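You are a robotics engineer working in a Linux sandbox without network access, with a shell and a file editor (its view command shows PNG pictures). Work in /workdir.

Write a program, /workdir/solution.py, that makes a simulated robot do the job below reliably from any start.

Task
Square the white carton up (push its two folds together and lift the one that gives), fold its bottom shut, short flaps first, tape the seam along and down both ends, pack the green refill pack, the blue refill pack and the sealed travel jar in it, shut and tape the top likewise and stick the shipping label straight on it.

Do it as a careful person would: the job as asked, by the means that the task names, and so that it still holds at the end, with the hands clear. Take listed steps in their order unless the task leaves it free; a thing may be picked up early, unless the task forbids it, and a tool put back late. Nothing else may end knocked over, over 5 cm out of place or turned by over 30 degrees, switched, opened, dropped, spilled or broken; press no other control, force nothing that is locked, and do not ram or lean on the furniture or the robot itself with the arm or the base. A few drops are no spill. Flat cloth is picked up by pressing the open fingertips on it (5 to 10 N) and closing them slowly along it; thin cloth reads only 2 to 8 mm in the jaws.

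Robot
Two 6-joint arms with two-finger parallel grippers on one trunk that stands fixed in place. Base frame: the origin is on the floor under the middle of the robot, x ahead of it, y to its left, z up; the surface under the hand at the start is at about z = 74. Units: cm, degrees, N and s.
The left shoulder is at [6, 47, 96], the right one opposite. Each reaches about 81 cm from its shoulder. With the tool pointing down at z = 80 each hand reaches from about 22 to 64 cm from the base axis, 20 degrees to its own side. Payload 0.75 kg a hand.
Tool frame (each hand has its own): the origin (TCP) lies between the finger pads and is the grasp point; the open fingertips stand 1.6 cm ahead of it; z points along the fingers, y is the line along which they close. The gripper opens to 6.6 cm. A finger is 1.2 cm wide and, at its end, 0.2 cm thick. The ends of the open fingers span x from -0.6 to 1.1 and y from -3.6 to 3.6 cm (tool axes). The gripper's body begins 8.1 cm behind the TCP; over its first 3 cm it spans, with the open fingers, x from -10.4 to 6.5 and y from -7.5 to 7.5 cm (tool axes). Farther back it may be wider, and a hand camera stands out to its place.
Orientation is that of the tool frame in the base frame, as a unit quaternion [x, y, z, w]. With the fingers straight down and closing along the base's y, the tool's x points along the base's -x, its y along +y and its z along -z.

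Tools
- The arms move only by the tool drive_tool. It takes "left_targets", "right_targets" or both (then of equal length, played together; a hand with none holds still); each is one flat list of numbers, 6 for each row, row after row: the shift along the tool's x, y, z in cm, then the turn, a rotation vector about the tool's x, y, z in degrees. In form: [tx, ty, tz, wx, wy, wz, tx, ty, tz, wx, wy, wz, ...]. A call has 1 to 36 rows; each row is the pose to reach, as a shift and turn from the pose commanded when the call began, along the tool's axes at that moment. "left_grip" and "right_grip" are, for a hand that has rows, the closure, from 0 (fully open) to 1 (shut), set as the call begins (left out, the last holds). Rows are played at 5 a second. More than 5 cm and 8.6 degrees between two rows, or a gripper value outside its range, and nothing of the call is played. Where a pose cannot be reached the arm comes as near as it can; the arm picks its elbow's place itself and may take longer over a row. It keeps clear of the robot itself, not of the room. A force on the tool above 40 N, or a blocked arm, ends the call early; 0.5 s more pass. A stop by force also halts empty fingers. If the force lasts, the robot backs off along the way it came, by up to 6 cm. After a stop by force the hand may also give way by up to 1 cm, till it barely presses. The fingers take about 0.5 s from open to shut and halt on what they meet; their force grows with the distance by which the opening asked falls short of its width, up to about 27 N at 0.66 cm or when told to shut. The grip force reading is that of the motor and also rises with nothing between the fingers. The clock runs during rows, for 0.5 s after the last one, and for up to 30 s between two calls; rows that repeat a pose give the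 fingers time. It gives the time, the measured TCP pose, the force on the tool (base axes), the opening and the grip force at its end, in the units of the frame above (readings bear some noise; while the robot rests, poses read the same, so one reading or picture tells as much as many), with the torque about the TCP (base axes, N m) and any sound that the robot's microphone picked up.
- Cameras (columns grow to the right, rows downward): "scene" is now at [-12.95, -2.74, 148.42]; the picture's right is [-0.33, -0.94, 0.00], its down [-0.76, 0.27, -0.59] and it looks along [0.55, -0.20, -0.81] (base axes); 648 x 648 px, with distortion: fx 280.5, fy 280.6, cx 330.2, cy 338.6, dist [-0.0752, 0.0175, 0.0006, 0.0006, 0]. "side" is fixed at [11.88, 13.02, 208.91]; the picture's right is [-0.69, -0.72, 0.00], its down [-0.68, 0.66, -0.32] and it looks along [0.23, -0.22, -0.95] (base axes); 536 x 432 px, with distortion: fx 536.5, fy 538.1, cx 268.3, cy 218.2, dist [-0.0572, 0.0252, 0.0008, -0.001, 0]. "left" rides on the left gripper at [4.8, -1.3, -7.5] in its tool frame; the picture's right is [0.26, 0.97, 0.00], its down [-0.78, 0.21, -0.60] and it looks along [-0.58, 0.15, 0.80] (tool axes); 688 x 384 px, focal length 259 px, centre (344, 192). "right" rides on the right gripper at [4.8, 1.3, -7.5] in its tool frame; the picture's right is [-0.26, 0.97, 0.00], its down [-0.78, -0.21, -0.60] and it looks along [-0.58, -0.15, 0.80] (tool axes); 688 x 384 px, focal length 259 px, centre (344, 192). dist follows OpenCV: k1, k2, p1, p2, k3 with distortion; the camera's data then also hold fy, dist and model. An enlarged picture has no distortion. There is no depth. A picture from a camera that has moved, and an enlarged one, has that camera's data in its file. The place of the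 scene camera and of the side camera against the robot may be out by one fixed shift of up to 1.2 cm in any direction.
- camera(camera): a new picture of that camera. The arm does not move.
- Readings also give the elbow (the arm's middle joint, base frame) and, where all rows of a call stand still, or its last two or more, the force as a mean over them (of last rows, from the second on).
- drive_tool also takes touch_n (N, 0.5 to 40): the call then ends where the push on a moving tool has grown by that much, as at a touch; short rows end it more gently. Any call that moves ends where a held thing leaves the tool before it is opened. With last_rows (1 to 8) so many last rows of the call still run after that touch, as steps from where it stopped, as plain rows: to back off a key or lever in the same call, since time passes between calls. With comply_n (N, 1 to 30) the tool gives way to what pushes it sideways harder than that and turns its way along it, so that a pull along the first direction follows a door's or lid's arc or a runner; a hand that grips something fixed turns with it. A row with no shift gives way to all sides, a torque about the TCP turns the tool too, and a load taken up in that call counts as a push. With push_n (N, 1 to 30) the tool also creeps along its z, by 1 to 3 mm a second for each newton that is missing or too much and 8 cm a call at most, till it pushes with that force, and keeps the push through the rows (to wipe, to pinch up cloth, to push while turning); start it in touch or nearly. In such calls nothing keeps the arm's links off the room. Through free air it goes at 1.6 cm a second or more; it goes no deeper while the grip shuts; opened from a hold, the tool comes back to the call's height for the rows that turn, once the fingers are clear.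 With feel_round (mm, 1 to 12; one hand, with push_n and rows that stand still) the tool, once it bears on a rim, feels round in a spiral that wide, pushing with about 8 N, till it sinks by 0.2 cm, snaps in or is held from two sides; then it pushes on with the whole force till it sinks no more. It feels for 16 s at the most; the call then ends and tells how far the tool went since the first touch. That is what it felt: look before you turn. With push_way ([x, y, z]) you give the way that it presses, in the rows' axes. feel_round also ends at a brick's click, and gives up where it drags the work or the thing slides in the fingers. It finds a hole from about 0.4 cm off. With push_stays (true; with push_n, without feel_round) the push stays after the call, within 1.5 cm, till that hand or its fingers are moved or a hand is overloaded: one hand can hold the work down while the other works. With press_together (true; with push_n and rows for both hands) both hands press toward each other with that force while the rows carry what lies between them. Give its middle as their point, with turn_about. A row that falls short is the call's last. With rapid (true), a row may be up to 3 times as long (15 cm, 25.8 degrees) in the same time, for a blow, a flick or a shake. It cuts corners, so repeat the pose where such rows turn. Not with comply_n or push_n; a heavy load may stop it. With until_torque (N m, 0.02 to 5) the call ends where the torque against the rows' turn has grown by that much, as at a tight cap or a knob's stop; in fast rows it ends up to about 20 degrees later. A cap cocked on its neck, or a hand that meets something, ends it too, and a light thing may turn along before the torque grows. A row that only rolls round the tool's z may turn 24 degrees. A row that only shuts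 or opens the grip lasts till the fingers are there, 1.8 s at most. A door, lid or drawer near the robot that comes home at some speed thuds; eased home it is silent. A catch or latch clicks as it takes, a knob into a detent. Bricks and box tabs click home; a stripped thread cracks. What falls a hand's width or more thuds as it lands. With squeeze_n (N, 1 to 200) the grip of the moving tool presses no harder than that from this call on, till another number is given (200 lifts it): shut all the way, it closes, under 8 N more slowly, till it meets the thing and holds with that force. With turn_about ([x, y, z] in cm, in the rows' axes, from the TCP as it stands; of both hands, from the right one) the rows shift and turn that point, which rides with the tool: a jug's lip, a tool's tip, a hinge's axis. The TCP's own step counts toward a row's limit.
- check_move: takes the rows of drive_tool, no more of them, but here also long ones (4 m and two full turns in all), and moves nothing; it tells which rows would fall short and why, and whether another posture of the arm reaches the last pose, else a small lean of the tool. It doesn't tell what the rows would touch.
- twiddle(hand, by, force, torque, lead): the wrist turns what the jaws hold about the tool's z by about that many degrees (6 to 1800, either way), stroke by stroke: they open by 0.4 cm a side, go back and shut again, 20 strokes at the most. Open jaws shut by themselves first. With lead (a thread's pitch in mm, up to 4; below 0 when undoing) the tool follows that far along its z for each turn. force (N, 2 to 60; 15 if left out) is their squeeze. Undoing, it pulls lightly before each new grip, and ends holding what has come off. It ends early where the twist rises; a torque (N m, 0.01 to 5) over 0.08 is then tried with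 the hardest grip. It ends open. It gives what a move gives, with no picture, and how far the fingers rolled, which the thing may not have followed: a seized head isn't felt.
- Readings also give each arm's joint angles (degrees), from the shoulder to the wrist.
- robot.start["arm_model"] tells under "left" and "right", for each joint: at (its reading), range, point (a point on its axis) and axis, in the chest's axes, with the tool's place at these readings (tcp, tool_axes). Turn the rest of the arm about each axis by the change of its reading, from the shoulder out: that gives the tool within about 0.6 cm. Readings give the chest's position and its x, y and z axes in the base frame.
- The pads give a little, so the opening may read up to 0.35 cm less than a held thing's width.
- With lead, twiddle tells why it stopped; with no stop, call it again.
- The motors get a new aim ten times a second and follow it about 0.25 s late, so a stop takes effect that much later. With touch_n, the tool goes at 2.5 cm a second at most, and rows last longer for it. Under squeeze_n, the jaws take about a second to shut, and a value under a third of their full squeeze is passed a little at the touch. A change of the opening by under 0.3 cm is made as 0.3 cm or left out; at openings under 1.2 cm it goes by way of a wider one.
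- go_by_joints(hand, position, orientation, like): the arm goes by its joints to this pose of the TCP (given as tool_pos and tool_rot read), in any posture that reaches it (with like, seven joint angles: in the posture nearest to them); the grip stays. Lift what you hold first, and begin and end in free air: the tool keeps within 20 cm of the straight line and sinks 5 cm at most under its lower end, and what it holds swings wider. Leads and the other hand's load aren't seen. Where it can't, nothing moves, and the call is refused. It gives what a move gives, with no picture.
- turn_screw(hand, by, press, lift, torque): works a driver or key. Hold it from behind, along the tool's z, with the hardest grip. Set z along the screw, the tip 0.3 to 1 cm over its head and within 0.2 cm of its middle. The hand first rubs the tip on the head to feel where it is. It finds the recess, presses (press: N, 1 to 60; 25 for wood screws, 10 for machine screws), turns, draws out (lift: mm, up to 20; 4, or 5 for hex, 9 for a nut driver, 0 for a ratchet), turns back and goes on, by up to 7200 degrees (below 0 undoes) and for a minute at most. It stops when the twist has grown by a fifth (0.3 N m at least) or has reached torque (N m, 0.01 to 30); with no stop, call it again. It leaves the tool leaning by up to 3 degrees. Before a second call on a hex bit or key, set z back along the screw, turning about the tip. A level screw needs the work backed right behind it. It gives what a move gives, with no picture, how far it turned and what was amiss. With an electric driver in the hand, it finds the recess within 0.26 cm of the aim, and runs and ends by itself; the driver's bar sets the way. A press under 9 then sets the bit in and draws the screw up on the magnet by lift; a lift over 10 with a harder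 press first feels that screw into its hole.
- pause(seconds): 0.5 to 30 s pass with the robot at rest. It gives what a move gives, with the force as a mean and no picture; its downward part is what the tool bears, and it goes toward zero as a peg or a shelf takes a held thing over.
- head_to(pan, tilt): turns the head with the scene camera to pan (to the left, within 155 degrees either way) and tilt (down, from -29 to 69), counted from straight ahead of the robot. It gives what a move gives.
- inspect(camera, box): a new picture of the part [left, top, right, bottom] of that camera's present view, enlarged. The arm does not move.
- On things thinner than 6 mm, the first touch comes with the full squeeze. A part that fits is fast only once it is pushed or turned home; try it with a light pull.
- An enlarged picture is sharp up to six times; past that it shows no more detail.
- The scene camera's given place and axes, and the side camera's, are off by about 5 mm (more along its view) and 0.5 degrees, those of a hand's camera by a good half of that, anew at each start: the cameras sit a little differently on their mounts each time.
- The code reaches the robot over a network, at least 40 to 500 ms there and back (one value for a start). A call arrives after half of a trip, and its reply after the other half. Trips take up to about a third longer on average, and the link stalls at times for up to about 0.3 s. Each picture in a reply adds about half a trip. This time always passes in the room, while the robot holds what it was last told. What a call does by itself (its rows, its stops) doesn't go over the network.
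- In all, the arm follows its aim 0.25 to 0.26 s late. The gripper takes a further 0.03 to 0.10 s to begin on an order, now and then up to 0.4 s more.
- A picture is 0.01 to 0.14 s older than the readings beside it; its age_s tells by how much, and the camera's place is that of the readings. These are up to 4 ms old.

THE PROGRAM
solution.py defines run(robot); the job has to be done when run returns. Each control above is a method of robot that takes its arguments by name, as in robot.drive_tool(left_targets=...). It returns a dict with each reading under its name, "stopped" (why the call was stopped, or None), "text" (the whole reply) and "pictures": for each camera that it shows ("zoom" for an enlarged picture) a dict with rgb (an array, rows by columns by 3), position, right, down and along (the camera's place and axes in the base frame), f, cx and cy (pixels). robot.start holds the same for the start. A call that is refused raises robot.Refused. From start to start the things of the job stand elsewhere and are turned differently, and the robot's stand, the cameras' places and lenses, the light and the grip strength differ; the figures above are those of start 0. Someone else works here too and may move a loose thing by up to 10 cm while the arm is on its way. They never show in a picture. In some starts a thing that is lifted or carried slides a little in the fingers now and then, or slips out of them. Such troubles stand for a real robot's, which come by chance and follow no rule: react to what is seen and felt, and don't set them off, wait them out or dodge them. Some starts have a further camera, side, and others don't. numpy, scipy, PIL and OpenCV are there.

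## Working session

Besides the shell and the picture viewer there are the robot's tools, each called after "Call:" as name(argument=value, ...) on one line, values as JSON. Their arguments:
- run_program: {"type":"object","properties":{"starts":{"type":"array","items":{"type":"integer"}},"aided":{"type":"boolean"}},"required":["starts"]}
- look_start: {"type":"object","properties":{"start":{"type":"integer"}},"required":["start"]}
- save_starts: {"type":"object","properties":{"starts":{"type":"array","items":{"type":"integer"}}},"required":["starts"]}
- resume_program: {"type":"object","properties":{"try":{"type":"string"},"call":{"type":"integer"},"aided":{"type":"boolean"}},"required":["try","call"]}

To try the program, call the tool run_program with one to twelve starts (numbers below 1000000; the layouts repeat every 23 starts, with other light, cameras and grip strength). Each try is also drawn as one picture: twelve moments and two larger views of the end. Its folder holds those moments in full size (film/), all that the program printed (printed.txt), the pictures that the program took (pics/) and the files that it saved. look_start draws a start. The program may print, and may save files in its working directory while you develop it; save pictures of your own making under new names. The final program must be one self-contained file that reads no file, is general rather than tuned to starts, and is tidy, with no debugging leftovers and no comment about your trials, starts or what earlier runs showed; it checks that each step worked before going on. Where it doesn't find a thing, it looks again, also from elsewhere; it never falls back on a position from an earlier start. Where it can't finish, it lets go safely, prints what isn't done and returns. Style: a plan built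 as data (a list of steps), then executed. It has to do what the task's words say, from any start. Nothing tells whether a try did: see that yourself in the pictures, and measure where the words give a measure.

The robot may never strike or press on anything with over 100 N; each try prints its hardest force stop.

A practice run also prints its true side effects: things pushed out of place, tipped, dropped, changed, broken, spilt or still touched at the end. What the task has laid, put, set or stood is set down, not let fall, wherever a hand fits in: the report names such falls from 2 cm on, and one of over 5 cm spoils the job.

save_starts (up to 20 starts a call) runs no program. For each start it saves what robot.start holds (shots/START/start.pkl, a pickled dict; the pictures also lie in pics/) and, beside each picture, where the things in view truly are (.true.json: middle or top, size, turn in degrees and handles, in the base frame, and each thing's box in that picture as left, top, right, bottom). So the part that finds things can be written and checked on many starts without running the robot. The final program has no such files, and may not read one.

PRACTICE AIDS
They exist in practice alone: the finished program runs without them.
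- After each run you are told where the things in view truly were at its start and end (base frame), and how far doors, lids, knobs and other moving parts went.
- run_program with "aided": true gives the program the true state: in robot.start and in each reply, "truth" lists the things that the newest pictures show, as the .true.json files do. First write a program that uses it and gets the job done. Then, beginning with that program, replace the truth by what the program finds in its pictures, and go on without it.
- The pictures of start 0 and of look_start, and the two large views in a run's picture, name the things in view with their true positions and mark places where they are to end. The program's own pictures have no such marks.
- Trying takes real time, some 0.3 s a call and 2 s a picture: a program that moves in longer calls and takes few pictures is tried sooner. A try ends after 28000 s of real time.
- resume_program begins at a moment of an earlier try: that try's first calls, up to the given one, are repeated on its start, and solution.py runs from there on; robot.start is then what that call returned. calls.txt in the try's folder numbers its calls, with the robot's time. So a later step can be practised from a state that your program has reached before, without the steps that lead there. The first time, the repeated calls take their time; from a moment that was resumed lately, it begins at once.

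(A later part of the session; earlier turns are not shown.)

```bash
cd /workdir; sed -n 760,1061p src/f_job.py
```

```text
            mends = [hover @ spin(X, share * turn_of(inverse(hover) @ seen)[0]) @ inverse(seen) for share in (0, 0.3, 0.6, 1)]
            mend = max(mends, key=lambda mend: min(0, *(arm.ease(mend @ arm.aim) for arm in ways)))
            driver.lines({arm: mend @ arm.aim for arm in ways}, step=1, turn=4, rest=3)
        driver.lines({arm: shift(-height * Z) @ arm.aim for arm in ways}, step=1, rest=3)
        driver.lines({arm: shift(0.7 * Z) @ arm.aim @ shift(-4.1 * Z) for arm in ways}, step=0.8)
        self.flaps = np.zeros(4)
        self.set_standing(goal)
        for arm in driver.arms:
            self.clear_away(arm)
        self.see_standing(give=(20, 20, 30, 30))

    def spread_flap(self):
        """Bend the far flap outward, to make room for the hand's camera."""
        driver, left, right = self.driver, self.left, self.right
        for _ in range(5):
            self.set_right(self.packing_place, self.follow_standing)
            pinch, flare = self.top @ NEAR_PINCH[0], self.top @ FLARE[0]
            driver.travel(left, pinch[0], 5)
            driver.travel(right, flare[0], 0)
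            for arm, way in (left, pinch), (right, flare):
                driver.settle(arm, way[0], 0.6)
            if self.follow_standing():
                continue
            driver.line(left, pinch[1], step=1.5)
            driver.grip(left, 0)
            driver.line(right, flare[1:], step=0.8, rest=3)
            driver.line(right, [flare[3], shift(7 * Z) @ flare[2]], 2.5)
            driver.line(left, [pinch[1], pinch[0]], 5, step=1.2)
            self.flaps[3] = -30
            self.set_standing(self.top)
            for arm in right, left:
                driver.park(arm)
            self.see_standing(give=(0, 0, 20, 35))
            if self.spread:
                return
        raise Trouble('the far flap does not stay spread')

    def pick_for_packing(self, name, end):
        """Pick one of the goods up; tells the hand's pose, in the carton's axes, at which it is to be let go."""
        driver, arm, grasps = self.driver, self.left, packing_holds(name)
        for attempt in range(6):
            ways = [[shift(z * Z) @ self.goods[name] @ grasp for z in (0, 8)] + [self.top @ packed(name, end, 12) @ grasps[0]]
                    for grasp in grasps]
            if attempt % 2 == 0 and driver.merit(arm, ways, [name, 'carton']).max() < 0.3 and self.stow(name):
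                continue
            grasp = inverse(self.goods[name]) @ driver.choose(arm, ways, [name, 'carton'])[0]
            if self.take(arm, name, grasp):
                return packed(name, end) @ grasps[0] @ inverse(grasp) @ inverse(self.hold)
            driver.park(arm)
            self.see_item(name)
        raise Trouble(f'the {name} could not be picked up')

    def peek(self):
        """Bring the left hand's camera over the open carton."""
        self.driver.travel(self.left, self.top @ PEEK, OPEN)
        self.follow_standing()

    def between_packs(self):
        """The x nearest to the carton's middle at which the two packs leave room for the jar."""
        self.peek()
        left, right = (self.see_packed(name, end) for name, end in (('green pack', -1), ('blue pack', 1)))
        return 0.3 if left is None or right is None else np.median([spot(left)[0] + 5.9, 0.3, spot(right)[0] - 5.9])

    def lower(self, place):
        """Lower what the left hand holds onto the carton's floor; where it lands on something, step aside."""
        driver, arm = self.driver, self.left
        for aside in 0, -0.9, 0.9, -1.8, 1.8:
            goal = self.top @ shift(aside * X) @ place
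            for z in 6, 2:
                driver.line(arm, shift(spot(arm.lag) * (X + Y) + z * Z) @ goal, step=1.2)
                driver.settle(arm, shift(z * Z) @ goal, 0.25, X + Y)
            driver.nudge(arm, -3 * Z, step=0.5)
            if spot(arm.pose - goal)[2] < 1.6:
                return goal
            driver.nudge(arm, 6 * Z, step=1)
        raise Trouble(f'the {arm.thing} does not get down into the carton')

    def pack(self, name, end):
        """Set one of the goods down in the carton, at its left (-1) or right (1) end or between the others (0)."""
        driver, arm = self.driver, self.left
        self.set_right(self.packing_place, self.follow_standing)
        if name not in driver.blocks:
            self.peek()
            if self.see_inside(name):
                return
            driver.park(arm)
            self.see_item(name)
        aside, back = shift(0 if end else self.between_packs(), 0, 0), shift(4 * min(end, 0) * X)
        place = aside @ self.pick_for_packing(name, end)
        for _ in range(4):
            driver.travel(arm, self.top @ shift(22 * Z) @ back @ place, upright=True, step=3)
            if not self.follow_standing():
                break
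        driver.line(arm, arm.lag @ shift(17 * Z) @ self.top @ place, step=1.2)
        driver.settle(arm, shift(17 * Z) @ self.top @ place, 0.25, X + Y)
        goal = self.lower(place)
        self.let_go(arm)
        driver.line(arm, shift(14 * Z) @ goal, step=1.5)
        driver.line(arm, self.top @ [shift(19 * Z) @ back @ place, PEEK])
        if self.see_packed(name, end) is None and not self.see_inside(name):
            raise Trouble(f'the {name} is not in the carton')

    # ---- the label

    def labelling_place(self):
        """Chooses how the hand is swung on the label; gives the place at which the carton lets it work so."""
        driver, best = self.driver, None
        places = self.grid(ON_BOTTOM, np.arange(-25, -3, 1.5), range(-110, -44, 5))
        for swing in range(0, 61, 10):
            approach = self.label @ label_approach(swing)
            hand = self.left.balls(approach, 3).reshape(-1, 4)
            reach = driver.merit(self.left, approach[None], ['label', 'feeder', 'carton'], 3)[0]

            def merit(places):
                gaps = [box_gap((place @ shift(0, 0, -WALL), vec(END, SIDE, WALL) + 0.5), hand).min() for place in places]
                return np.minimum(np.minimum(self.standing_room(places), gaps), reach)

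            place = self.station(places, merit, [
                (self.left, [LABEL_SPOT @ label_laying(swing)[[0, -2]]]), (self.right, on_top(1)),
                *[(arm, end_hold(-arm.side)[:, :1]) for arm in driver.arms]],
                self.top, self.top)
            rating = min(self.margin, 1.5) + (place is self.top) - swing / 100
            if best is None or rating > best[0]:
                best = rating, swing, place
            if rating > 1.7:
                break
        self.swing = best[1]
        self.margin = best[0]
        return best[2]

    def slide_carton(self, goal, has_moved):
        """Take the carton by its end walls between both hands, and slide it to a new place."""
        driver = self.driver
        ways = {arm: driver.choose(arm, np.hstack([self.top @ end_hold(-arm.side), goal @ end_hold(-arm.side)[:, ::-1]]), ['carton'], 5)
                for arm in driver.arms}
        for arm, way in ways.items():
            driver.travel(arm, way[0], 5)
            driver.settle(arm, way[0], 0.3)
        if not has_moved():
            driver.lines({arm: arm.lag @ way[1] for arm, way in ways.items()}, step=0.8, rest=3)
            driver.lines({arm: shift(0.6 * Z + spot(arm.lag) * X) @ way[2] for arm, way in ways.items()}, step=0.8, turn=3, rest=3)
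            driver.lines({arm: way[3] for arm, way in ways.items()}, step=1)
            self.set_standing(goal)
        for arm in driver.arms:
            driver.park(arm)
        has_moved()

    def take_label(self):
        """Pinch the end that juts out of the feeder, and peel the label off."""
        driver, arm = self.driver, self.left
        self.see_taped()
        for _ in range(6):
            self.see_label()
            goal = self.labelling_place()
            if goal is not self.top:
                self.slide_carton(goal, self.see_taped)
                continue
            approach = self.label @ label_approach(self.swing)
            driver.travel(arm, approach[0], 3)
            driver.settle(arm, approach[0], 0.15)
            driver.line(arm, arm.lag @ approach[1], step=0.8)
            driver.settle(arm, approach[1], 0.15)
            driver.grip(arm, 0)
            driver.line(arm, self.label @ [label_pinch(self.swing, x, z) for x, z in ((0.3, 2), (0.8, 4), (1.5, 7), (1.5, 14))], step=0.7)
            arm.load = placed(inverse(label_pinch(self.swing, pitch=-12)), box_balls(LABEL))
            del driver.blocks['label']
            driver.travel(arm, self.top @ LABEL_SPOT @ label_pinch(self.swing, 2, 11), step=2)
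            arm.unload()
            if self.locate(self.features(spot(self.label), 12), LABEL_MODEL, self.label, (3, 3, 15))[1] < 0.6:
                return
        raise Trouble('the label could not be taken')

    def lay_label(self):
        """Lay the hanging label down; if it has slid in the fingers, turn it straight first."""
        driver, arm = self.driver, self.left
        for _ in range(4):
            if not self.see_taped():
                break
            driver.line(arm, self.top @ LABEL_SPOT @ label_pinch(self.swing, 2, 11))
        place, way = self.top @ LABEL_SPOT, label_laying(self.swing)
        driver.settle(arm, place @ way[0], 0.2)
        hanging = shift(spot(arm.pose - place @ way[0]) * Z) @ place @ shift(2, 0, 8.5)
        seen = self.see_held_label(hanging)
        if self.quality > 0.45 and strides(seen, hanging, 2.5, 9) > 1:
            place = hanging @ inverse(seen) @ place
            driver.line(arm, hanging @ inverse(seen) @ arm.aim, turn=3, rest=3)
        for pose in place @ way[1:-1]:
            driver.line(arm, shift(spot(arm.lag) * vec(1, 1, 0.6)) @ pose, step=0.5)

    def dab(self, x):
        """Press on the label with both fingertips of the right hand."""
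        driver, arm, place = self.driver, self.right, self.top @ LABEL_SPOT
        above, on = driver.choose(arm, either(place @ [dabbing(x, z) for z in (3.5, 0)]), ['carton'], 4)
        driver.travel(arm, above, 4)
        driver.line(arm, shift(spot(arm.lag) * (X + Y)) @ on, step=0.8)
        self.press(arm, 9)

    def press_label(self):
        """Let go of the label while the right hand holds it, and press it on all along."""
        driver, left, right = self.driver, self.left, self.right
        self.dab(2)
        driver.grip(left, 1.2)
        driver.nudge(left, self.top[:3, :3] @ (-5.5, 0, 0), step=0.6)
        driver.nudge(left, self.top[:3, :3] @ (-6, 0, 5), step=1)
        driver.park(left)
        for x in 4.3, 0, -2.2, -4.3:
            driver.nudge(right, 4 * Z)
            self.dab(x)
        self.clear_away(right)

    def check_label(self):
        self.see_taped()
        place = self.top @ LABEL_SPOT
        if strides(place, self.find('label on the carton', STUCK_LABEL_MODEL, place, [(3, 3, 20)], 0.4), 3.5, 7) > 1:
            raise Trouble('the label is not straight')

    # ---- getting out of trouble

    def withdraw(self, arm):
        """Lift a hand off its work, put back what it holds, and park it."""
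        driver, thing = self.driver, arm.thing
        if thing is None or arm.gap < 1.2:
            arm.unload()
            driver.grip(arm, max(arm.gap, 3))
        inward = unit((arm.shoulder - spot(arm.aim)) * (X + Y))
        lifts = np.array([shift(up * Z + reach * inward) @ arm.aim for up, reach in product((10, 5, 0), (0, 3, 6, 10))])
        if arm.pose[2, 3] < ON_FLAPS + 10 or arm.thing == 'gun':
            driver.line(arm, lifts[np.argmax(np.minimum(arm.ease(lifts), 0))], step=1)
        if arm.thing == 'gun':
            self.put_gun_back()
        elif arm.thing:
            self.set_down(arm, self.goods[thing])
        driver.park(arm)
        with suppress(Trouble):
            if thing == 'gun':
                self.see_gun()
            elif thing:
                self.see_item(thing)

    def recover(self):
        """Bring both hands to rest and look at the carton anew; tells whether the hands are at rest."""
        busy = [self.right, self.left]
        for arm in busy * 2:
            with suppress(*self.troubles):
                if arm in busy:
                    self.withdraw(arm)
                    busy.remove(arm)
        with suppress(*self.troubles):
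            if 'unseen' not in self.driver.blocks:
                self.see_carton()
        return not busy


# ---------------------------------------------------------------- the plan
# Each step is what it does and its actions. After a trouble the hands let go, and the step begins anew.

def shutting(end):
    return [(f'fold the short flaps of the {end}', [(Job.fold_short_flaps,)]),
            (f'shut and tape the {end}', [(Job.shut_long_flaps,), (Job.take_gun,), (Job.reach_wall,), (Job.tape_left_wall,),
                                          (Job.tape_top,), (Job.tape_right_wall,), (Job.put_gun_back,), (Job.check_tape,)])]


PLAN = [('find the things', [(Job.survey,)]),
        ('make room for the carton', [(Job.clear_goods,), (Job.clear_gun,)]),
        ('square the carton up', [(Job.square_up,)]),
        ('stand it with its bottom up', [(Job.stand_up,)]),
        *shutting('bottom'),
        ('turn it over', [(Job.turn_over,)]),
        ('spread its far flap', [(Job.spread_flap,)]),
        ('pack the green refill pack', [(Job.pack, 'green pack', -1)]),
        ('pack the blue refill pack', [(Job.pack, 'blue pack', 1)]),
        ('pack the travel jar', [(Job.pack, 'jar', 0)]),
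        *shutting('top'),
        ('stick the label on', [(Job.take_label,), (Job.lay_label,), (Job.press_label,)]),
        ('have the label sit straight', [(Job.check_label,)])]
TRIES = 4


def carry_out(job, title, actions):
    """Tells whether the step was done."""
    for _ in range(TRIES):
        try:
            for action, *arguments in actions:
                action(job, *arguments)
            return True
        except job.troubles as trouble:
            print(f'Could not {title}: {trouble}.')
            if not job.recover():
                break
    return False


def execute(job, plan):
    for number, (title, actions) in enumerate(plan):
        if not carry_out(job, title, actions):
            print('Not done:', '; '.join(title for title, _ in plan[number:]))
            return
    print('The carton is packed, taped and labelled.')


def run(robot):
    execute(Job(robot), PLAN)
```

```bash
cd /workdir; cat src/e_sight.py
```

```text
# ---------------------------------------------------------------- seeing the things

class Sight:
    """Knows where the things are. Each see_ method looks anew and tells whether the thing has moved."""

    def __init__(self, robot):
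        self.driver, self.eye = Driver(robot), Eye(robot)
        self.calibration = Calibration(self.driver, self.eye)
        self.goods, self.shear, self.flaps, self.stands = {}, 2, np.zeros(4), False

    def features(self, point, half=None, hand=None, masked=True):
        """Of the scene camera's picture about a point, or of the picture from a hand."""
        balls = np.concatenate([arm.balls(arm.pose, loaded=False) for arm in self.driver.arms])[:None if masked else 0]
        if hand is None:
            return Features(self.eye.look(point, half), point, balls, self.white)
        view = self.eye.look_from(hand)
        grey = (view.grey > 0.45 * np.percentile(view.grey, 95)) & (np.ptp(view.rgb, axis=2) < 0.25 * view.grey)
        return Features(view, point, balls, np.percentile(view.rgb[grey], 35, axis=0))

    @staticmethod
    def locate(features, model, pose, spread):
        """Fit a rigid model that lies level, near this pose."""
        z, size = pose[2, 3], norm(model[:, :2]).mean()
        found = features.fit(lambda params: posed(levels(params, z), model),
                             (*spot(pose)[:2], heading(pose)), spread, (1, 1, 50 / size))
        return levels(found, z), features.quality(posed(levels(found, z), model))

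    def find(self, name, model, pose, spreads, least):
        """Look for a thing ever more widely about this pose, and then closely where it seems to be."""
        size = norm(model[:, :2]).max()
        for spread in spreads:
            found, quality = self.locate(self.features(spot(pose), max(spread[:2]) + size), model, pose, spread)
            if max(spread[:2]) > 15:
                found, quality = self.locate(self.features(spot(found), 4 + size), model, found, (3, 3, min(15, spread[2])))
            if quality > least:
                return found
        raise Trouble(f'the {name} is not to be seen')

    def see_table(self):
        """The table's colour, which stands for white, and its front and left edge."""
        view = self.eye.look(vec(40, 0, TABLE), 65)
        xs, ys = np.arange(16, 66, 0.2), np.arange(-60, 64, 0.2)
        rgb = view.at(view.pixel(np.dstack(np.broadcast_arrays(xs, ys[:, None], TABLE))))
        self.white = np.nanmedian(rgb[ys < 30][:, (xs > 32) & (xs < 38)], (0, 1))
        ahead = np.nanpercentile(rgb[ys < 30][:, xs < 38].mean(2), 75, axis=0)
        self.edge = xs[2 + np.argmax(ahead[4:] - ahead[:-4])]
        across = np.nanmedian(rgb[ys > 25][:, xs > self.edge].mean(2), axis=1)
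        drops = np.nan_to_num(across[:-5] - across[5:])
        self.side_edge = ys[ys > 25][3 + np.argmax(drops > 0.5 * drops.max())]

    def see_all(self):
        self.see_table()
        blocks, middle = self.driver.blocks, self.edge + 18
        for name, half in GOODS.items():
            self.goods.setdefault(name, level(middle, 10, TABLE + half[2], 0))
            self.see_item(name, (24, 32))
        self.set_label(self.find('label', LABEL_MODEL, level(middle + 10, 8, TABLE + 7.5, 0), [(20, 22, 45)], 0.6))
        self.gun = level(middle + 15, -62, TABLE + GUN_HEIGHT, 0)
        self.see_gun((24, 24, 45))
        self.gun_home = self.gun
        self.flat = level(middle, -18, TABLE, -80)
        self.see_lying((18, 18, 32))
        far = carry(self.flat, [(-END, 14, 0), (26, 14, 0)])
        front = max(min(far[:, 0].max() + 1, 62), self.edge + 38)
        blocks['leaflet'] = [(shift(front, far[:, 1].mean(), TABLE) @ spin(Y, 15) @ shift(15, 0, 14), vec(15, 26, 14))]
        blocks.pop('unseen', None)

    def set_label(self, label):
        self.label = label
        self.driver.blocks.update(feeder=[(label @ shift(2.6, 0, -3.8), FEEDER)], label=[(label, LABEL - 0.7)])

    def see_label(self):
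        old = self.label
        self.set_label(self.find('label', LABEL_MODEL, old, [(12, 12, 30)], 0.6))
        return strides(old, self.label, 0.6, 5) > 1

    def see_held_label(self, label):
        """Where the label is that should hang at this pose, reckoned as if it lay flat."""
        tip = carry(label, -4.2 * X)

        def model(params):
            tilts = screw(0 * params[..., :3], params[..., [3, 4, 2]] * (X + Y))
            return posed(levels(params, tip[2]) @ tilts @ shift(4.2 * X), HANGING_LABEL_MODEL)

        features = self.features(carry(label, -2 * Z), 11)
        found = features.fit(model, (*tip[:2], heading(label), 0, 0), (2, 2, 20, 5, 6), (1, 1, 7, 14, 7))
        self.quality = features.quality(model(found))
        return levels(found, tip[2]) @ shift(4.2 * X)

    def set_item(self, name, pose):
        self.goods[name] = pose
        self.driver.blocks[name] = [(pose, GOODS[name])]

    def see_item(self, name, reach=(12, 12)):
        old, turn = self.goods[name], 0 if name == 'jar' else 180
        self.set_item(name, self.find(name, GOODS_MODELS[name], old, [(*reach, turn), (35, 40, turn)], 0.55))
        return strides(old, self.goods[name], 0.5, 6) > 1

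    def see_item_from(self, arm, name):
        """Tells whether the item lies under the hand."""
        old = self.goods[name]
        new, self.quality = self.locate(self.features(spot(old), hand=arm), GOODS_MODELS[name], old,
                                        (2, 2, 0 if name == 'jar' else 15))
        if self.quality > 0.42:
            self.set_item(name, new)
        return self.quality > 0.42

    def see_packed(self, name, end):
        """Where one of the goods is in the carton, in its axes, as the left hand sees it; None if it isn't at this end."""
        old = self.top @ level(7 * end, 1.5, GOODS[name][2] - 11.6, 90)
        new, self.quality = self.locate(self.features(spot(old), hand=self.driver.left), GOODS_MODELS[name], old,
                                        (3, 3, 0 if name == 'jar' else 180))
        return inverse(self.top) @ new if self.quality > 0.42 else None

    def see_inside(self, name):
        """Whether the left hand sees the colour of one of the goods anywhere in the carton."""
        floor = patch(np.arange(-10, 10, 0.5), np.arange(-7, 7, 0.5), -8, GOODS_COLOURS[name])
        return self.features(carry(self.top, -8 * Z), hand=self.driver.left).values(posed(self.top, floor)).sum() > 10

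    def set_gun(self, gun):
        self.gun = gun
        self.driver.blocks['gun'] = [(gun @ shift(-8, 5, 0), vec(9.6, 6.7, GUN_HEIGHT)),
                                     (gun @ shift(-23.5, 3.8, 0), vec(6, 1.8, 1.8))]

    def see_gun(self, spread=(12, 12, 40)):
        self.set_gun(self.find('tape gun', LYING_GUN_MODEL, self.gun, [spread, (30, 30, 60), (30, 45, 180)], 0.5))

    def see_gun_from(self, arm):
        """Tells whether the gun lies under the hand."""
        new, self.quality = self.locate(self.features(carry(self.gun, (-14, 5, 0)), hand=arm), LYING_GUN_MODEL,
                                        self.gun, (2.5, 2.5, 6))
        if self.quality > 0.42:
            self.set_gun(new)
        return self.quality > 0.42

    def set_hold(self, hold):
        self.hold = hold
        self.driver.right.load = placed(hold, GUN_BALLS)

    def see_held_gun(self, slip):
        """Finds how the gun sits in the right hand; `slip` is how far it may have slid there.

        Its distance from the camera is that at which its handle lies between the jaws. Beside the left
        wall the left forearm may hide its nose; then the last hold is kept.
        """
        arm = self.driver.right
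        gun, grip = arm.pose @ self.hold, spot(inverse(self.hold)) * (X + Z) + GUN_GRIP * Y
        middle = carry(gun, (-10, 5, -2.5))
        features = self.features(middle, 16, masked=False)
        sight = frame(middle, middle - features.view.eye, gun[:3, 0])
        ray = sight[:3, 2] @ gun[:3, :3]
        trust = ray / vec(slip, 0.4, slip) ** 2

        def moved(params):
            poses = sight @ screw(params[..., :3] * (X + Y), params[..., [3, 4, 2]]) @ inverse(sight) @ gun
            depth = (spot(inverse(poses) @ arm.pose) - grip) @ trust / (ray @ trust)
            poses[..., :3, 3] += depth[..., None] * sight[:3, 2]
            return poses

        found = np.zeros(5)
        for spread in (4.5, 4.5, 15, 12, 7), (0.5, 0.5, 2, 4, 4):
            found = features.fit(lambda params: posed(moved(params), HELD_GUN_MODEL), found, spread, (1, 1, 8, 12, 15))
        self.quality = features.quality(posed(moved(found), HELD_GUN_MODEL))
        x, _, z = spot(inverse(self.top) @ gun)
        hidden = x < -8.5 and z < 0
        if self.quality > (0.62 if hidden else 0.4):
            self.set_hold(inverse(arm.pose) @ moved(found))
        elif not hidden or self.quality < 0.2:
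            raise Trouble('the tape gun is not to be seen in the hand')

    def fit_carton(self, features, shape, start, spread, steps):
        """Fit the carton; shape(parameters) gives its pose and its panels."""
        for _ in range(2):
            pose, panels = shape(np.asarray(start, float))
            shown = in_view(carton_model(panels)[:, :3], carry(inverse(pose), features.view.eye), panels)

            def model(params, layout=CARTON_LAYOUT[shown]):
                poses, panels = shape(params)
                return posed(poses, carton_model(panels, layout))

            start = features.fit(model, start, spread, steps)
            spread = np.minimum(spread, np.asarray(steps) * 1.5)
        return start, features.quality(model(start))

    def set_lying(self, flat, shear):
        self.flat, self.shear, self.stands = flat, shear, False
        lean, height = SIDE * cos(shear), SIDE * sin(shear) + CARD / 2
        self.driver.blocks['carton'] = [(flat @ shift(lean, 0, height), vec(END + abs(lean) + 0.2, WALL + FLAP, height))]

    @staticmethod
    def lying_shape(params):
        shear = params[..., 3]
        middle = spin(X, 90 + 0 * shear)
        middle[..., 0, 3], middle[..., 2, 3] = 7.5 * cos(shear), CARD + 7.5 * sin(shear)
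        return levels(params, TABLE) @ middle, carton_panels(shear, np.zeros(4), np.zeros(4))

    def see_lying(self, spread=(11, 11, 25), give=0):
        """`give` is by how much the walls' angle may have changed."""
        old, best = self.flat, (None, 0)
        searches = [(self.shear, spread, give, 0.45)] + [(shear, (24, 24, 40), 25, 1) for shear in (10, 45, 85, 120)]
        for k, (shear, spread, give, enough) in enumerate(searches):
            if k < 2:
                features = self.features(carry(old, (SIDE * cos(shear), 0, SIDE * sin(shear))), 18 + max(spread[:2]))
            found = self.fit_carton(features, self.lying_shape, (*spot(old)[:2], heading(old), shear), (*spread, give), (1, 1, 4, 4))
            best = found if found[1] > best[1] + 0.05 * (k > 0) else best
            if best[1] > enough:
                break
        found, self.quality = best
        if self.quality < 0.25:
            raise Trouble('the carton is not to be seen')
        self.set_lying(levels(found, TABLE), max(found[3], 2))
        return strides(old, self.flat, 1, 4) > 1

    @property
    def spread(self):
        return self.flaps[3] < -15

    def set_standing(self, top):
        self.top, self.stands = top, True
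        height = FLAP * max(cos(self.flaps).max(), 0.05)
        self.driver.blocks['carton'] = [(top @ shift(0, 0, height - 14), vec(END + 0.5, SIDE + 0.5, 14))]
        if self.spread:
            self.driver.blocks['carton'].append((top @ shift(0, SIDE, 0) @ spin(X, -45) @ shift(0, 0, FLAP / 2), vec(END, 1, FLAP / 2)))

    def standing_shape(self, params):
        lower = np.full(4, 0 if self.top[2, 3] > ON_BOTTOM + 1 else 90)
        return levels(params, self.top[2, 3] - WALL), carton_panels(params[..., 3], np.minimum(params[..., 4:], 120), lower)

    def see_standing(self, spread=(11, 11, 25), give=(30, 30, 30, 30)):
        """`give` is by how much the angles of the left, right, near and far flap may have changed.

        A carton that may have moved by over 5 cm is also looked for more widely.
        """
        old, best = self.top, (None, 0)
        for spread in [spread] + [(16, 16, 45)] * (spread[0] > 5):
            found = self.fit_carton(self.features(carry(old, -3 * Z), 19 + max(spread[:2])), self.standing_shape,
                                    (*spot(old)[:2], heading(old), self.shear, *self.flaps),
                                    (*spread, 15 * (self.shear != 90), *give), (1, 1, 4, 6, 8, 8, 8, 8))
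            best = found if found[1] > best[1] + 0.08 else best
            if best[1] > 0.4:
                break
        found, self.quality = best
        if self.quality < 0.25:
            raise Trouble('the carton is not to be seen')
        self.shear, self.flaps = found[3], np.minimum(found[4:], 120)
        self.set_standing(levels(found, old[2, 3]))
        return strides(old, self.top, 1, 4) > 1

    def follow_standing(self):
        """The same for a carton whose flaps have not been touched."""
        return self.see_standing(give=(0, 0, 0, 0))

    def tell_stance(self):
        """Whether the carton that was just seen standing rather lies."""
        standing, top = self.quality, self.top
        with suppress(Trouble):
            self.see_lying((16, 16, 45))
        if self.quality < standing + 0.1:
            self.set_standing(top)

    def see_carried(self, axis):
        """The open carton between both hands, near this pose of the line through them; it may have rolled about it."""
        def pose(params):
            return axis @ screw(params[..., [3, 0, 0]] * (X + Y), params[..., [1, 1, 2]] * (X + Z))

        def shape(params):
            return pose(params) @ shift(-3 * Z), carton_panels(90 + 0 * params[..., 0], np.zeros(4), np.full(4, 90))

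        found, self.quality = self.fit_carton(self.features(spot(axis), 24), shape, np.zeros(4), (5, 50, 8, 2), (1, 5, 4, 1))
        return pose(found)

    def see_seam(self):
        """Follows the shut carton while it is taped; tells up to which x the tape lies on the seam."""
        features = self.features(carry(self.top, -2 * Z), 18)
        top, self.quality = self.locate(features, SHUT_MODEL, self.top, (2.2, 2.2, 7))
        if self.quality < 0.3:
            top, self.quality = self.locate(features, SHUT_MODEL, self.top, (5, 5, 30))
        if self.quality > 0.47:
            self.set_standing(top)
        return self.tape_end(features, self.top, SEAM_TAPE)[0]

    def see_wall_tape(self, arm):
        """How far down its end wall the tape reaches, as the hand there sees it."""
        wall = self.top @ spin(Z, 180 * (arm.side > 0))
        return -self.tape_end(self.features(carry(wall, (END, 0, -3)), hand=arm, masked=False), wall, WALL_TAPE)[2]

    @staticmethod
    def tape_end(features, pose, rows):
        """The place of the first row of probes in which no tape shows, or of the last row."""
        laid = features.values(posed(pose, rows.reshape(-1, 8))).reshape(len(rows), -1).max(1) > 0.5
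        return rows[np.argmin(np.r_[laid[:-1], False]), 0, :3]

    def see_taped(self, spread=(11, 11, 25)):
        old, top = self.top, self.find('taped carton', TAPED_MODEL, self.top, [spread, (15, 15, 40)], 0.45)
        self.flaps = np.full(4, 90.0)
        self.set_standing(top)
        return strides(old, top, 1, 4) > 1

    def see_carton(self):
        """Looks for the carton in whatever state it was left."""
        if not self.stands:
            return self.see_lying(give=45)
        if self.flaps.min() > 80:
            with suppress(Trouble):
                return self.see_taped()
        return self.see_standing(give=np.r_[60 * (self.flaps[:2] < 89), 60, 60])
```

```bash
cd /workdir; cat src/b_arm.py; cat src/e_ways.py
```

```text
# ---------------------------------------------------------------- arms

UPPER, BEND, FORE, HAND = 30.594, 11.31, 30.0, 19.97
JOINT_LOW = vec(-175, -104, 2, -175, 8, -175)
JOINT_HIGH = vec(175, 70, 178, 175, 126, 175)
REACH = 59.0
FLANGE = frame(HAND * X, X, Y)
TIP, OPEN = vec(0.35, 0, 1.6), 6.6
PLATFORM = (shift(-15, 0, 78), vec(30, 70, 5.3))
BODY = [PLATFORM, (shift(-15, 0, 78), vec(31.2, 70, 4.4)), (shift(-15, 0, 115), vec(6, 6, 40)),
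        *[(shift(6, y, 88), vec(6.5, 6.5, 10)) for y in (-47, 47)]]
FINGER_BALLS = [(0.3, 0.2, 1.0, 0.6), (0, 0.5, -1.2, 1.3), (0, 1.0, -4.6, 2.6)]
BODY_BALLS = [(0, y, -8.9, 2.6) for y in (-5.5, -2, 2, 5.5)] + [
    (-0.4, 0, -12, 3), (-5, 0, -12.5, 1.8), (-8.2, 0, -12.4, 3.1), (0, 0, -16, 3.6), (0, 0, -20, 4)]


def tool(tip, z, y):
    """The pose with the middle of the fingertips at `tip`, pointing along z, closing along y."""
    return frame(tip, z, y) @ shift(-TIP)


def slanted(tip, swing, dip):
    """The hand pointing along y, swung toward x and dipped; its jaws are level, its big camera below."""
    return shift(tip) @ spin(Z, -swing) @ spin(X, -dip) @ tool(0 * Z, Y, X)


def rolled(way, angle):
    """The same way with the hand rolled about its fingertips."""
    return np.asarray(way) @ spin(Z, angle, TIP)


def either(way, swings=(0,)):
    """A way with both rolls of the hand, and swung about the upright through the fingertips."""
    ways = [[spin(Z, swing, carry(pose, TIP)) @ pose for pose in way] for swing in swings]
    return np.array([rolled(way, roll) for way in ways for roll in (0, 180)])


class Arm:
    """One arm, always in the posture with the elbow up and the wrist bent forward."""

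    def __init__(self, name):
        self.name = name
        self.side = 1 if name == 'left' else -1
        self.shoulder = vec(6, 47 * self.side, 96)
        self.zero = np.zeros(9)            # errors of the joint readings, then of the mount
        self.sag = np.zeros(6)             # by how much the joints stay off their command
        self.thing = None                  # the name of what the hand holds
        self.load = np.zeros((0, 4))       # balls around it, in tool axes
        self.read = self.sent = None       # measured and commanded pose, as the motors have them
        self.gap, self.force, self.adrift = OPEN, 0 * Z, False

    def chain(self, q):
        """The elbow's place and the tool's pose at these joint angles."""
        q = np.moveaxis(q, -1, 0)
        elbow = shift(self.shoulder) @ spin(Z, q[0]) @ spin(Y, q[1] + BEND) @ shift(UPPER * Z)
        wrist = elbow @ spin(Y, q[2] - BEND - 90) @ shift(FORE * X)
        return spot(elbow), wrist @ spin(X, q[3]) @ spin(Y, q[4]) @ spin(X, q[5]) @ FLANGE

    def wrist(self, pose):
        return spot(pose) - HAND * pose[..., :3, 2] - self.shoulder

    def joints(self, pose):
        pose = np.asarray(pose)
        x, y, z = np.moveaxis(self.wrist(pose), -1, 0)
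        fold = (x * x + y * y + z * z - UPPER ** 2 - FORE ** 2) / (2 * UPPER * FORE)
        fold = np.degrees(np.arccos(np.clip(fold, -1, 1)))
        lift = atan(np.hypot(x, y), z) - atan(FORE * sin(fold), UPPER + FORE * cos(fold))
        m = spin(Y, 90 - lift - fold) @ spin(Z, -atan(y, x)) @ pose @ inverse(FLANGE)
        return np.stack([atan(y, x), lift - BEND, fold + BEND, atan(m[..., 1, 0], -m[..., 2, 0]),
                         np.degrees(np.arccos(np.clip(m[..., 0, 0], -1, 1))),
                         atan(m[..., 0, 1], m[..., 0, 2])], -1)

    def true(self, read, zero=None):
        zero = self.zero if zero is None else zero
        return shift(zero[6:]) @ self.chain(self.joints(read) + zero[:6])[1]

    def to_send(self, pose):
        return self.chain(self.joints(shift(-self.zero[6:]) @ pose) - self.zero[:6] - self.sag)[1]

    @property
    def pose(self):
        return self.true(self.read)

    @property
    def aim(self):
        return self.true(self.sent, self.zero + np.r_[self.sag, 0, 0, 0])

    @property
    def resting(self):
        """The command under which the free arm comes to rest where it is now."""
        return self.chain(self.joints(self.read) - self.sag)[1]

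    @property
    def lag(self):
        """The shift that makes up for how far the hand trails its command."""
        return shift(spot(self.aim) - spot(self.pose))

    def unload(self):
        self.thing, self.load = None, self.load[:0]

    def pushing(self, way, force):
        """The options of a move that keeps pushing this way."""
        return dict(push_n=force, push_way=(unit(way) @ self.aim[:3, :3]).tolist())

    def ease(self, poses):
        """How far inside its reach and joint limits (4 degrees to the cm) the arm is at each pose."""
        poses = np.asarray(poses)
        q = self.joints(poses)
        limits = np.minimum(q - JOINT_LOW, JOINT_HIGH - q).min(-1) / 4
        return np.minimum(limits, REACH - norm(self.wrist(poses)))

    def drawn_in(self, poses):
        """Poses that lie a little out of reach, moved toward the shoulder."""
        poses = np.array(poses)
        wrists = self.wrist(poses)
        poses[:, :3, 3] -= unit(wrists) * np.clip(norm(wrists) - REACH - 1, 0, 2)[:, None]
        return poses

    def passes(self, a, b):
        """Whether the arm can go straight from one pose to the other."""
        poses = np.array([between(a, b, share) for share in np.linspace(0, 1, 12)])
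        return self.ease(poses).min() > 0 and np.abs(np.diff(self.joints(poses), axis=0)).max() < 40

    def balls(self, poses, gap=None, loaded=True):
        """Balls around the fingers, the hand, its load and the forearm."""
        poses = np.asarray(poses)
        gap = self.gap if gap is None else gap
        own = np.array([(x, s * (y + gap / 2), z, r) for x, y, z, r in FINGER_BALLS for s in (-1, 1)]
                       + BODY_BALLS + [(5.1, -1.3 * self.side, -7.6, 1.6)] + list(self.load) * loaded)
        hand = carry(poses, own[:, :3])
        wrist = (self.wrist(poses) + self.shoulder)[..., None, :]
        elbow = self.chain(self.joints(poses))[0][..., None, :]
        places = np.concatenate([hand, wrist + (elbow - wrist) * np.linspace(0.2, 1, 5)[:, None]], -2)
        radii = np.broadcast_to(np.r_[own[:, 3], [4.0] * 5][:, None], places.shape[:-1] + (1,))
        return np.concatenate([places, radii], -1)


def ball_gap(these, those):
    """The least gap between two sets of balls."""
    apart = norm(these[..., :, None, :3] - those[..., None, :, :3])
    return (apart - these[..., :, None, 3] - those[..., None, :, 3]).min((-1, -2))


class Driver:
    """Moves the two arms along lines, and through free air around the things on the table."""

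    def __init__(self, robot):
        self.robot = robot
        self.left, self.right = self.arms = Arm('left'), Arm('right')
        self.blocks = {}                   # name -> boxes that the arms keep clear of
        self.heard = ''
        self.note(robot.start)
        for arm in self.arms:
            arm.sent, arm.adrift = arm.read, True

    def other(self, arm):
        return self.right if arm is self.left else self.left

    def note(self, reply):
        self.reply = reply
        self.heard += ' '.join(line for line in reply.get('text', '').split('\n') if 'heard' in line)
        for arm in self.arms:
            arm.read = shift(reply[arm.name + '_tool_pos'])
            arm.read[:3, :3] = Rotation.from_quat(reply[arm.name + '_tool_rot']).as_matrix()
            arm.gap = reply[arm.name + '_width']
            arm.force = np.array(reply[arm.name + '_contact_force'])

    def play(self, paths, gaps=None, **options):
        """Play rows of poses, {arm: poses}; tells whether they all ran."""
        count = max(map(len, paths.values()))
        paths = {arm: arm.drawn_in(list(path) + [path[-1]] * (count - len(path))) for arm, path in paths.items()}
        for arm, path in paths.items():
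            if arm.ease(path).min() < -1.2:
                raise Trouble(f'the {arm.name} arm cannot reach far enough')
            paths[arm] = arm.to_send(path)
        for arm, gap in (gaps or {}).items():
            options[arm.name + '_grip'] = float(np.clip(1 - gap / OPEN, 0, 1))
        for first in range(0, count, 36):
            for arm, path in paths.items():
                rows = inverse(arm.sent) @ path[first:first + 36]
                options[arm.name + '_targets'] = np.hstack([spot(rows), turn_of(rows)]).ravel().tolist()
            self.note(self.robot.drive_tool(**options))
            short = bool(self.reply['stopped']) or 'out of reach' in self.reply['text']
            for arm, path in paths.items():
                arm.sent = arm.resting if short else path[first:first + 36][-1]
                if 'push_n' in options and not short:
                    way = arm.sent[:3, :3] @ options.get('push_way', Z)
                    crept = shift(way * (0.4 - spot(arm.lag) @ way))
                    arm.sent, paths[arm] = crept @ arm.sent, crept @ path
                arm.adrift |= short or 'push_n' in options
            for arm in paths:
                if arm.thing and 'left the tool' in (self.reply['stopped'] or '') and arm.gap < 1.5:
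                    raise Trouble(f'the {arm.thing} has slipped out of the hand')
            if short:
                return False
        return True

    def lines(self, ways, gaps=None, step=2.0, turn=6.0, rest=1, **options):
        """Move in straight lines through the poses of {arm: poses}, both arms in step."""
        ways = {arm: [arm.aim] + list(np.reshape(way, (-1, 4, 4))) for arm, way in ways.items()}
        paths = {arm: [] for arm in ways}
        for i in range(1, min(map(len, ways.values()))):
            count = 1 + int(max(strides(way[i - 1], way[i], step, turn) for way in ways.values()))
            for arm, way in ways.items():
                paths[arm] += [between(way[i - 1], way[i], (k + 1) / count) for k in range(count)]
        return self.play({arm: path + path[-1:] * rest for arm, path in paths.items()}, gaps, **options)

    def line(self, arm, way, gap=None, **options):
        return self.lines({arm: way}, None if gap is None else {arm: gap}, **options)

    def nudge(self, arm, move, **options):
        return self.line(arm, shift(move) @ arm.aim, **options)

    def grip(self, arm, gap, squeeze=200):
        self.line(arm, arm.aim, gap, rest=3 if squeeze == 200 else 6, squeeze_n=squeeze)
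        return arm.gap

    def settle(self, arm, goal, within=0.2, axes=(1, 1, 1), **options):
        """Take up the sag and the lag of the soft joints."""
        for _ in range(3):
            miss = (spot(goal) - spot(arm.pose)) * axes
            if norm(miss) < within or norm(miss) > 4.5:
                break
            self.nudge(arm, miss, **options)

    def boxes(self, skip):
        return [box for name, boxes in self.blocks.items() if name not in skip for box in boxes]

    def room(self, arm, poses, skip=(), gap=None, at_work=False):
        """The gaps between the arm, at each pose, and each thing that it must not touch.

        At work the fingers may touch the table, the hand may come close to it, and the other arm is left out.
        """
        balls = arm.balls(poses, gap)
        gaps = [box_gap(box, balls).min(-1) - 1.5 for box in BODY]
        gaps += [box_gap(box, balls).min(-1) for box in self.boxes(skip)]
        gaps.append(((balls[..., 2] - balls[..., 3])[..., 6 * at_work:].min(-1) - TABLE) * (40 if at_work else 1))
        if not at_work:
            gaps.append(ball_gap(balls, self.other(arm).balls(self.other(arm).pose)) - 1)
        return np.stack(gaps, -1)

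    def merit(self, arm, ways, skip=(), gap=OPEN):
        """The margin that the arm has all along each way of key poses."""
        ways = np.asarray(ways)
        merit = arm.ease(ways).min(-1)
        if ways.shape[-3] > 1:
            merit = np.where(np.abs(np.diff(arm.joints(ways), axis=-2)).max((-1, -2)) > 150, -20.0, merit)
        hopeful = np.argwhere(merit > -3)
        for part in np.array_split(hopeful, 1 + len(hopeful) // 500):
            part = tuple(part.T)
            merit[part] = np.minimum(merit[part], self.room(arm, ways[part], skip, gap, True).min((-1, -2)))
        return merit

    def choose(self, arm, ways, skip=(), gap=OPEN, ample=4):
        """The best of several ways to do one thing; of nearly equal ones, the first."""
        merit = np.minimum(self.merit(arm, ways, skip, gap), ample)
        return np.asarray(ways)[np.argmax(merit > merit.max() - 0.5)]

    def route(self, arm, goal, gap, upright, margin, count):
        """Poses that lead clear of everything to the goal: the shortest way through a road map, or None."""
        rng = np.random.default_rng(0)
        ends = np.array([arm.aim, goal])
        near = np.minimum(self.room(arm, ends, gap=gap) - 0.3, margin)
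        slope, limits = margin / 6, np.minimum(arm.ease(ends).min() - 0.2, -1)

        def leg(a, b):
            share = np.linspace(0, 1, 3 + int(np.abs(q[a] - q[b]).max() / 2.5))
            if upright:
                return np.array([between(nodes[a], nodes[b], s) for s in share])
            return arm.chain(q[a] + np.outer(share, q[b] - q[a]))[1]

        def free(poses):
            needs = [n + slope * (norm(spot(poses) - spot(end)) + norm(turn_of(inverse(end) @ poses)) / 8)[:, None]
                     for n, end in zip(near, ends)]
            clear = self.room(arm, poses, gap=gap) >= np.minimum(np.minimum(*needs), margin)
            return clear.all(1) & (arm.ease(poses) > limits)

        nodes = list(ends) + [shift(0, 0, up) @ end @ shift(0, 0, -back) for end in ends
                              for up in (0, 5, 10, 16, 24) for back in (0, 6, 12) if up or back]
        first, last = arm.joints(ends)
        middles = [between(*ends, share) if upright or k % 2 else arm.chain(first + share * (last - first))[1]
                   for k, share in enumerate(rng.random(count))]
        nodes += [shift(rng.normal((-3, 4 * arm.side, 12), 9)) @ middle for middle in middles]
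        nodes += [shift(rng.normal((0, 0, 1), 1) * reach) @ end @ screw(0 * Z, rng.normal(0, 0.3 if upright else 3, 3) * reach)
                  for end in ends for reach in np.linspace(1, 12, count // 3)]
        nodes = np.array(nodes)
        nodes = nodes[free(nodes) | (np.arange(len(nodes)) < 2)]
        q = arm.joints(nodes)
        cost = 2 + norm(spot(nodes)[:, None] - spot(nodes)) + 0.15 * norm(q[:, None] - q)
        legs = {}
        for _ in range(4 * count):
            before = dijkstra(cost, indices=0, return_predecessors=True)[1]
            if before[1] < 0:
                break
            way = [1]
            while way[0]:
                way.insert(0, before[way[0]])
            for a, b in zip(way, way[1:]):
                if (a, b) not in legs:
                    legs[a, b] = poses = leg(a, b)
                    if not free(poses).all() or np.abs(np.diff(arm.joints(poses), axis=0)).max() > 40:
                        cost[a, b] = cost[b, a] = 0
                        break
            else:
                return np.concatenate([legs[pair] for pair in zip(way, way[1:])])
        return None

    def travel(self, arm, goal, gap=None, upright=False, step=4.0, turn=7.5):
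        """Go through free air; `upright` keeps a load from being tipped on the way."""
        if arm.ease(goal) < -1:
            raise Trouble(f'the {arm.name} arm cannot reach far enough')
        if arm.adrift:
            arm.sent = arm.resting
        for margin, count in (2.5, 90), (1.3, 150), (0.4, 240):
            poses = self.route(arm, goal, max(arm.gap, gap or 0), upright, margin, count)
            if poses is not None:
                break
        else:
            raise Trouble(f'no free way for the {arm.name} arm')
        length = np.r_[0, np.cumsum([strides(a, b, step, turn) + 1e-6 for a, b in zip(poses, poses[1:])])]
        marks = np.interp(np.linspace(0, length[-1], 2 + int(length[-1]))[1:], length, np.arange(len(poses)))
        path = [between(poses[int(m)], poses[min(int(m) + 1, len(poses) - 1)], m % 1) for m in marks]
        ran = self.play({arm: path + path[-1:]}, None if gap is None else {arm: gap})
        if not ran and (self.reply['stopped'] or strides(arm.pose, goal, 2, 5) > 1):
            raise Trouble(f'the {arm.name} arm was stopped on its way')
        if arm.adrift:
            self.note(self.robot.go_by_joints(
                hand=arm.name, position=spot(arm.sent).tolist(), like=self.reply[arm.name + '_joint angles'],
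                orientation=Rotation.from_matrix(arm.sent[:3, :3]).as_quat().tolist()))
            arm.adrift = False

    def park(self, arm, gap=None):
        self.travel(arm, frame((22, 52 if arm is self.left else -70, 108), -Z, Y), gap)


# ---------------------------------------------------------------- the ways of the hands
# A way is a list of key poses in the frame of the thing worked on; most come as several ways to choose from.


def holds(name, offsets=(0, 3.5, -3.5), tilts=(0, 20, -20, 40, -40)):
    """Ways to hold one of the goods, in its own axes."""
    depth = GOODS[name][2] - 2.2
    turns, offsets = (range(0, 360, 30), [0]) if name == 'jar' else ((0, 180), offsets)
    return np.array([spin(Z, turn) @ shift(x, 0, depth + 1) @ spin(Y, -tilt) @ tool((0, 0, -1), -Z, Y)
                     for x, tilt, turn in product(offsets, tilts, turns)])


DRAG = tool((8, 0, 1.3), -Z, X)
STOP = either([tool((x, 0, z), (sin(50), 0, -cos(50)), X) for x, z in ((-10.2, 0.15), (-12.8, 0.15), (-17, 3))], (0, 20, -20))
LIPS, HANGING_LIPS = (np.array([shift(0, -11.3, 2 * SIDE + CARD / 2) @ spin(Z, swing) @ spin(X, -dip) @ frame(0 * Z, Y, up)
                                for swing, up in product((25, 10, 40, -5, 52), (Z, -Z))]) for dip in (15, 5))


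def at_fold(x, z, tilt=30):
    """The leading corner of the shut fingertips at this place."""
    return tool((x + 0.6 * cos(tilt), 0, z - 0.6 * sin(tilt)), (-sin(tilt), 0, -cos(tilt)), -Y)


def astride_fold(shear, above=0.0):
    """One fingertip of the open hand on the upper wall, the other behind the right one."""
    x, z = 11 + 15 * cos(shear), 2 * CARD + 15 * sin(shear)
    behind = np.interp(shear, (62, 90, 120, 145), (-1.2, 0.35, 1.9, 3.2))
    return tool((x + behind - 3.0, 0, z - 1.4 + above), (-sin(25), 0, -cos(25)), X)


def short_flap(end, flare=0.0):
    """Ways for the open hand to fold the short flap of one end (-1 left, 1 right) down, and to pinch it."""
    def way(lean):
        tips = [(13.4 + flare, 11), (13.3 + flare, 6), (10.6, 4.6), (9, 3), (7.6, 1), (7.2, -0.8), (7.4, -2.7)]
        gaps = [OPEN] * len(tips) + [0.8]
        across = vec(end * cos(lean), 0, -sin(lean))
        return [tool(vec(end * x, 0, z) + across * gap / 2, (-end * sin(lean), 0, -cos(lean)), X)
                for (x, z), gap in zip(tips + [(END - 0.5, -2.7)], gaps)]

    leans = (0, 8, 16, 22) if end < 0 else (0,)
    return np.concatenate([either(way(lean)) @ shift(-1.2, 0, 0) for lean in leans])


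def astride(tip, out, lean=22):
    """The open hand with one fingertip at this place, the other farther `out` and lower: behind a wall."""
    return tool(vec(*tip) + (out * cos(lean) - Z * sin(lean)) * OPEN / 2, -out * sin(lean) - Z * cos(lean), out)


def far_flap(spread):
    """The way that folds the far flap, from upright or from spread outward."""
    keys = [(15.2, 2.6, 12), (13.8, 2.8, 12), (12, 4.7, 10)] if spread else [(11.3, 6.8, 3)]
    keys += [(9.4, 5.9, 7), (6.5, 5.8, 12), (4.3, 4.8, 17), (2.6, 2.8, 22), (1.6, 0.5, 22)]
    return np.array([[astride((7, y, z), Y, lean) for y, z, lean in keys]])


LEFT_STOP = either([astride((x, 0, z), -X) for x, z in ((-7.5, 6), (-7, 1.2), (-5.3, 1.2), (-5.3, 0.3))])
NEAR_FLAP = np.array([[slanted((3, y, z), 35, dip if z < 3 else 35)
                       for y, z in ((-11.5, 7.3), (-9, 6.7), (-4, 6), (-1.8, 4.8), (-1.3, 2), (-2, -0.8))] for dip in (35, 44)])
NEAR_STOP = np.array([slanted((6, -y, 2.4), 35, 35) for y in (8.6, 7, 6, 7, 8)])
SEAM = np.array([[slanted((x, y, z), 26, dip) for y, z in ((-1, 8), (0, 5.2), (1.2, 2.8), (1.5, 1.2), (1.5, 0.5))]
                 for x, dip in ((3.5, 29), (4, 37), (4.5, 44))])
SINK = 2.2                         # how far below the seam the command lies while the left hand presses on it


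def rolling(way, lift):
    """The axis about which the carton is rolled over one way, from before it is taken till it is let go."""
    keys = [(0, 0), (0, 0), (lift, 0), (lift + 2, 60), (lift + 2, 120), (lift - 1, 180), (-1.4, 180), (-0.7, 180)]
    return np.array([shift(0, 0, z - WALL - 3) @ spin(X, way * roll) for z, roll in keys])


def end_press(end):
    """Ways for a level hand, about that axis, to come up to an end wall, press on it and let go."""
    way = [tool(end * (END + out) * X, -end * X, Z) for out in (3, *[-1.1] * 6, 3)]
    return np.array([rolled(way, roll + slant) for slant in (0, 20, -20, 35, -35) for roll in (0, 180)])


NEAR_PINCH = np.array([[tool((-1, -SIDE, z), (sin(20), 0, -cos(20)), -Y) for z in (11, 1.5)]])
FLARE = np.array([[tool((1, y, z), (-sin(35), 0, -cos(35)), Y) for y, z in
                   [(3, 11), (3.5, 5.5)] + [(SIDE + 5.7 * sin(a), 5.7 * cos(a) - a / 70) for a in (10, 30, 50, 66, 82)]]])
PEEK = tool((-3, 0, 11), (sin(20), -sin(12), -1), -X)


def packed(name, end, above=0.0):
    """Where one of the goods is let go: a pack leans, so that the hand's rail stays inside the carton."""
    _, width, height = GOODS[name]
    if not end:
        return level(0, 2.2, height - 11.95 + above, 90)
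    return shift(6.6 * end, 0.9, width * sin(27) + height * cos(27) - 11.55 + above) @ spin(Y, -27 * end) @ spin(Z, 90)


def packing_holds(name):
    return holds(name, [1.7], [17])


PITCH = 25
TAPING = [(-15, -3, 15), (-9, -6.5, 9), (-9, 0, 18), (0, 1.4, 27), (11, 1.4, 30), (12.6, 0, 85), (12.6, -7, 85), (13.5, -7, 30)]


def gun_at(x, z, lean):
    """The gun with its roller at this place over the seam, its handle leaning to the right."""
    return frame((x, 0, z), Y, (-cos(lean), 0, sin(lean)))


def lean_at(x):
    """How far the gun leans while it rolls along the top."""
    return np.interp(x, (-8, 0, 3), (20, 26, 32))


def gun_hold(pitch):
    """The hand on the gun's handle, in the gun's axes; at pitch 0 the fingers point to the nose."""
    return frame(GUN_GRIP, (cos(pitch), 0, sin(pitch)), Y)


def wall_view(end):
    """Poses from which a hand's camera sees an end wall between the open fingers."""
    return np.array([[spin(Z, swing, end * END * X) @ tool((end * (END + 7), 0, 1), (-end * sin(lean), 0, -cos(lean)), -end * Y)]
                     for swing, lean in product((0, 15, -15), (20, 35, 5))])


def end_hold(end):
    """Ways for a slanted hand to come up to an end wall and press on it."""
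    return np.concatenate([either([tool((end * (END + out), 0, -4.5), (-end * sin(lean), 0, -cos(lean)), Y) for out in (3, -1.2)])
                           for lean in (55, 40, 70)])


def on_top(end):
    """Ways for a hand to come down on the shut carton near one end."""
    return np.concatenate([either([tool((8.5 * end, 0, z), (-end * sin(lean), 0, -cos(lean)), Y) for z in (4, 0)])
                           for lean in (30, 45, 60)])


LABEL_SPOT = shift(0, 2.9, 0.3)


def label_pinch(swing, x=0.0, z=0.0, pitch=25):
    """The hand on the label's near end, one finger under it; swung, it comes more from the left."""
    return shift(x - 4.2, 0, z) @ spin(Y, pitch) @ spin(Z, -swing) @ tool(0 * Z, X, -Z)


def label_approach(swing):
    return [shift(-back * cos(swing), back * sin(swing), 0) @ label_pinch(swing) for back in (4.5, 0)]


def label_laying(swing):
    """The way that lays the hanging label down about its far end, and draws the finger out from under it."""
    keys = [(2, 8.5), *[(9.9 - 9.8 * cos(a), 9.8 * sin(a)) for a in (36, 25, 14, 4)], (-4.8, 0.6)]
    return np.array([label_pinch(swing, x, z, 30 - 5 * (z > 8)) for x, z in keys])


def dabbing(x, z):
    return tool((x, 0, z), (-sin(25), 0, -cos(25)), Y)
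```

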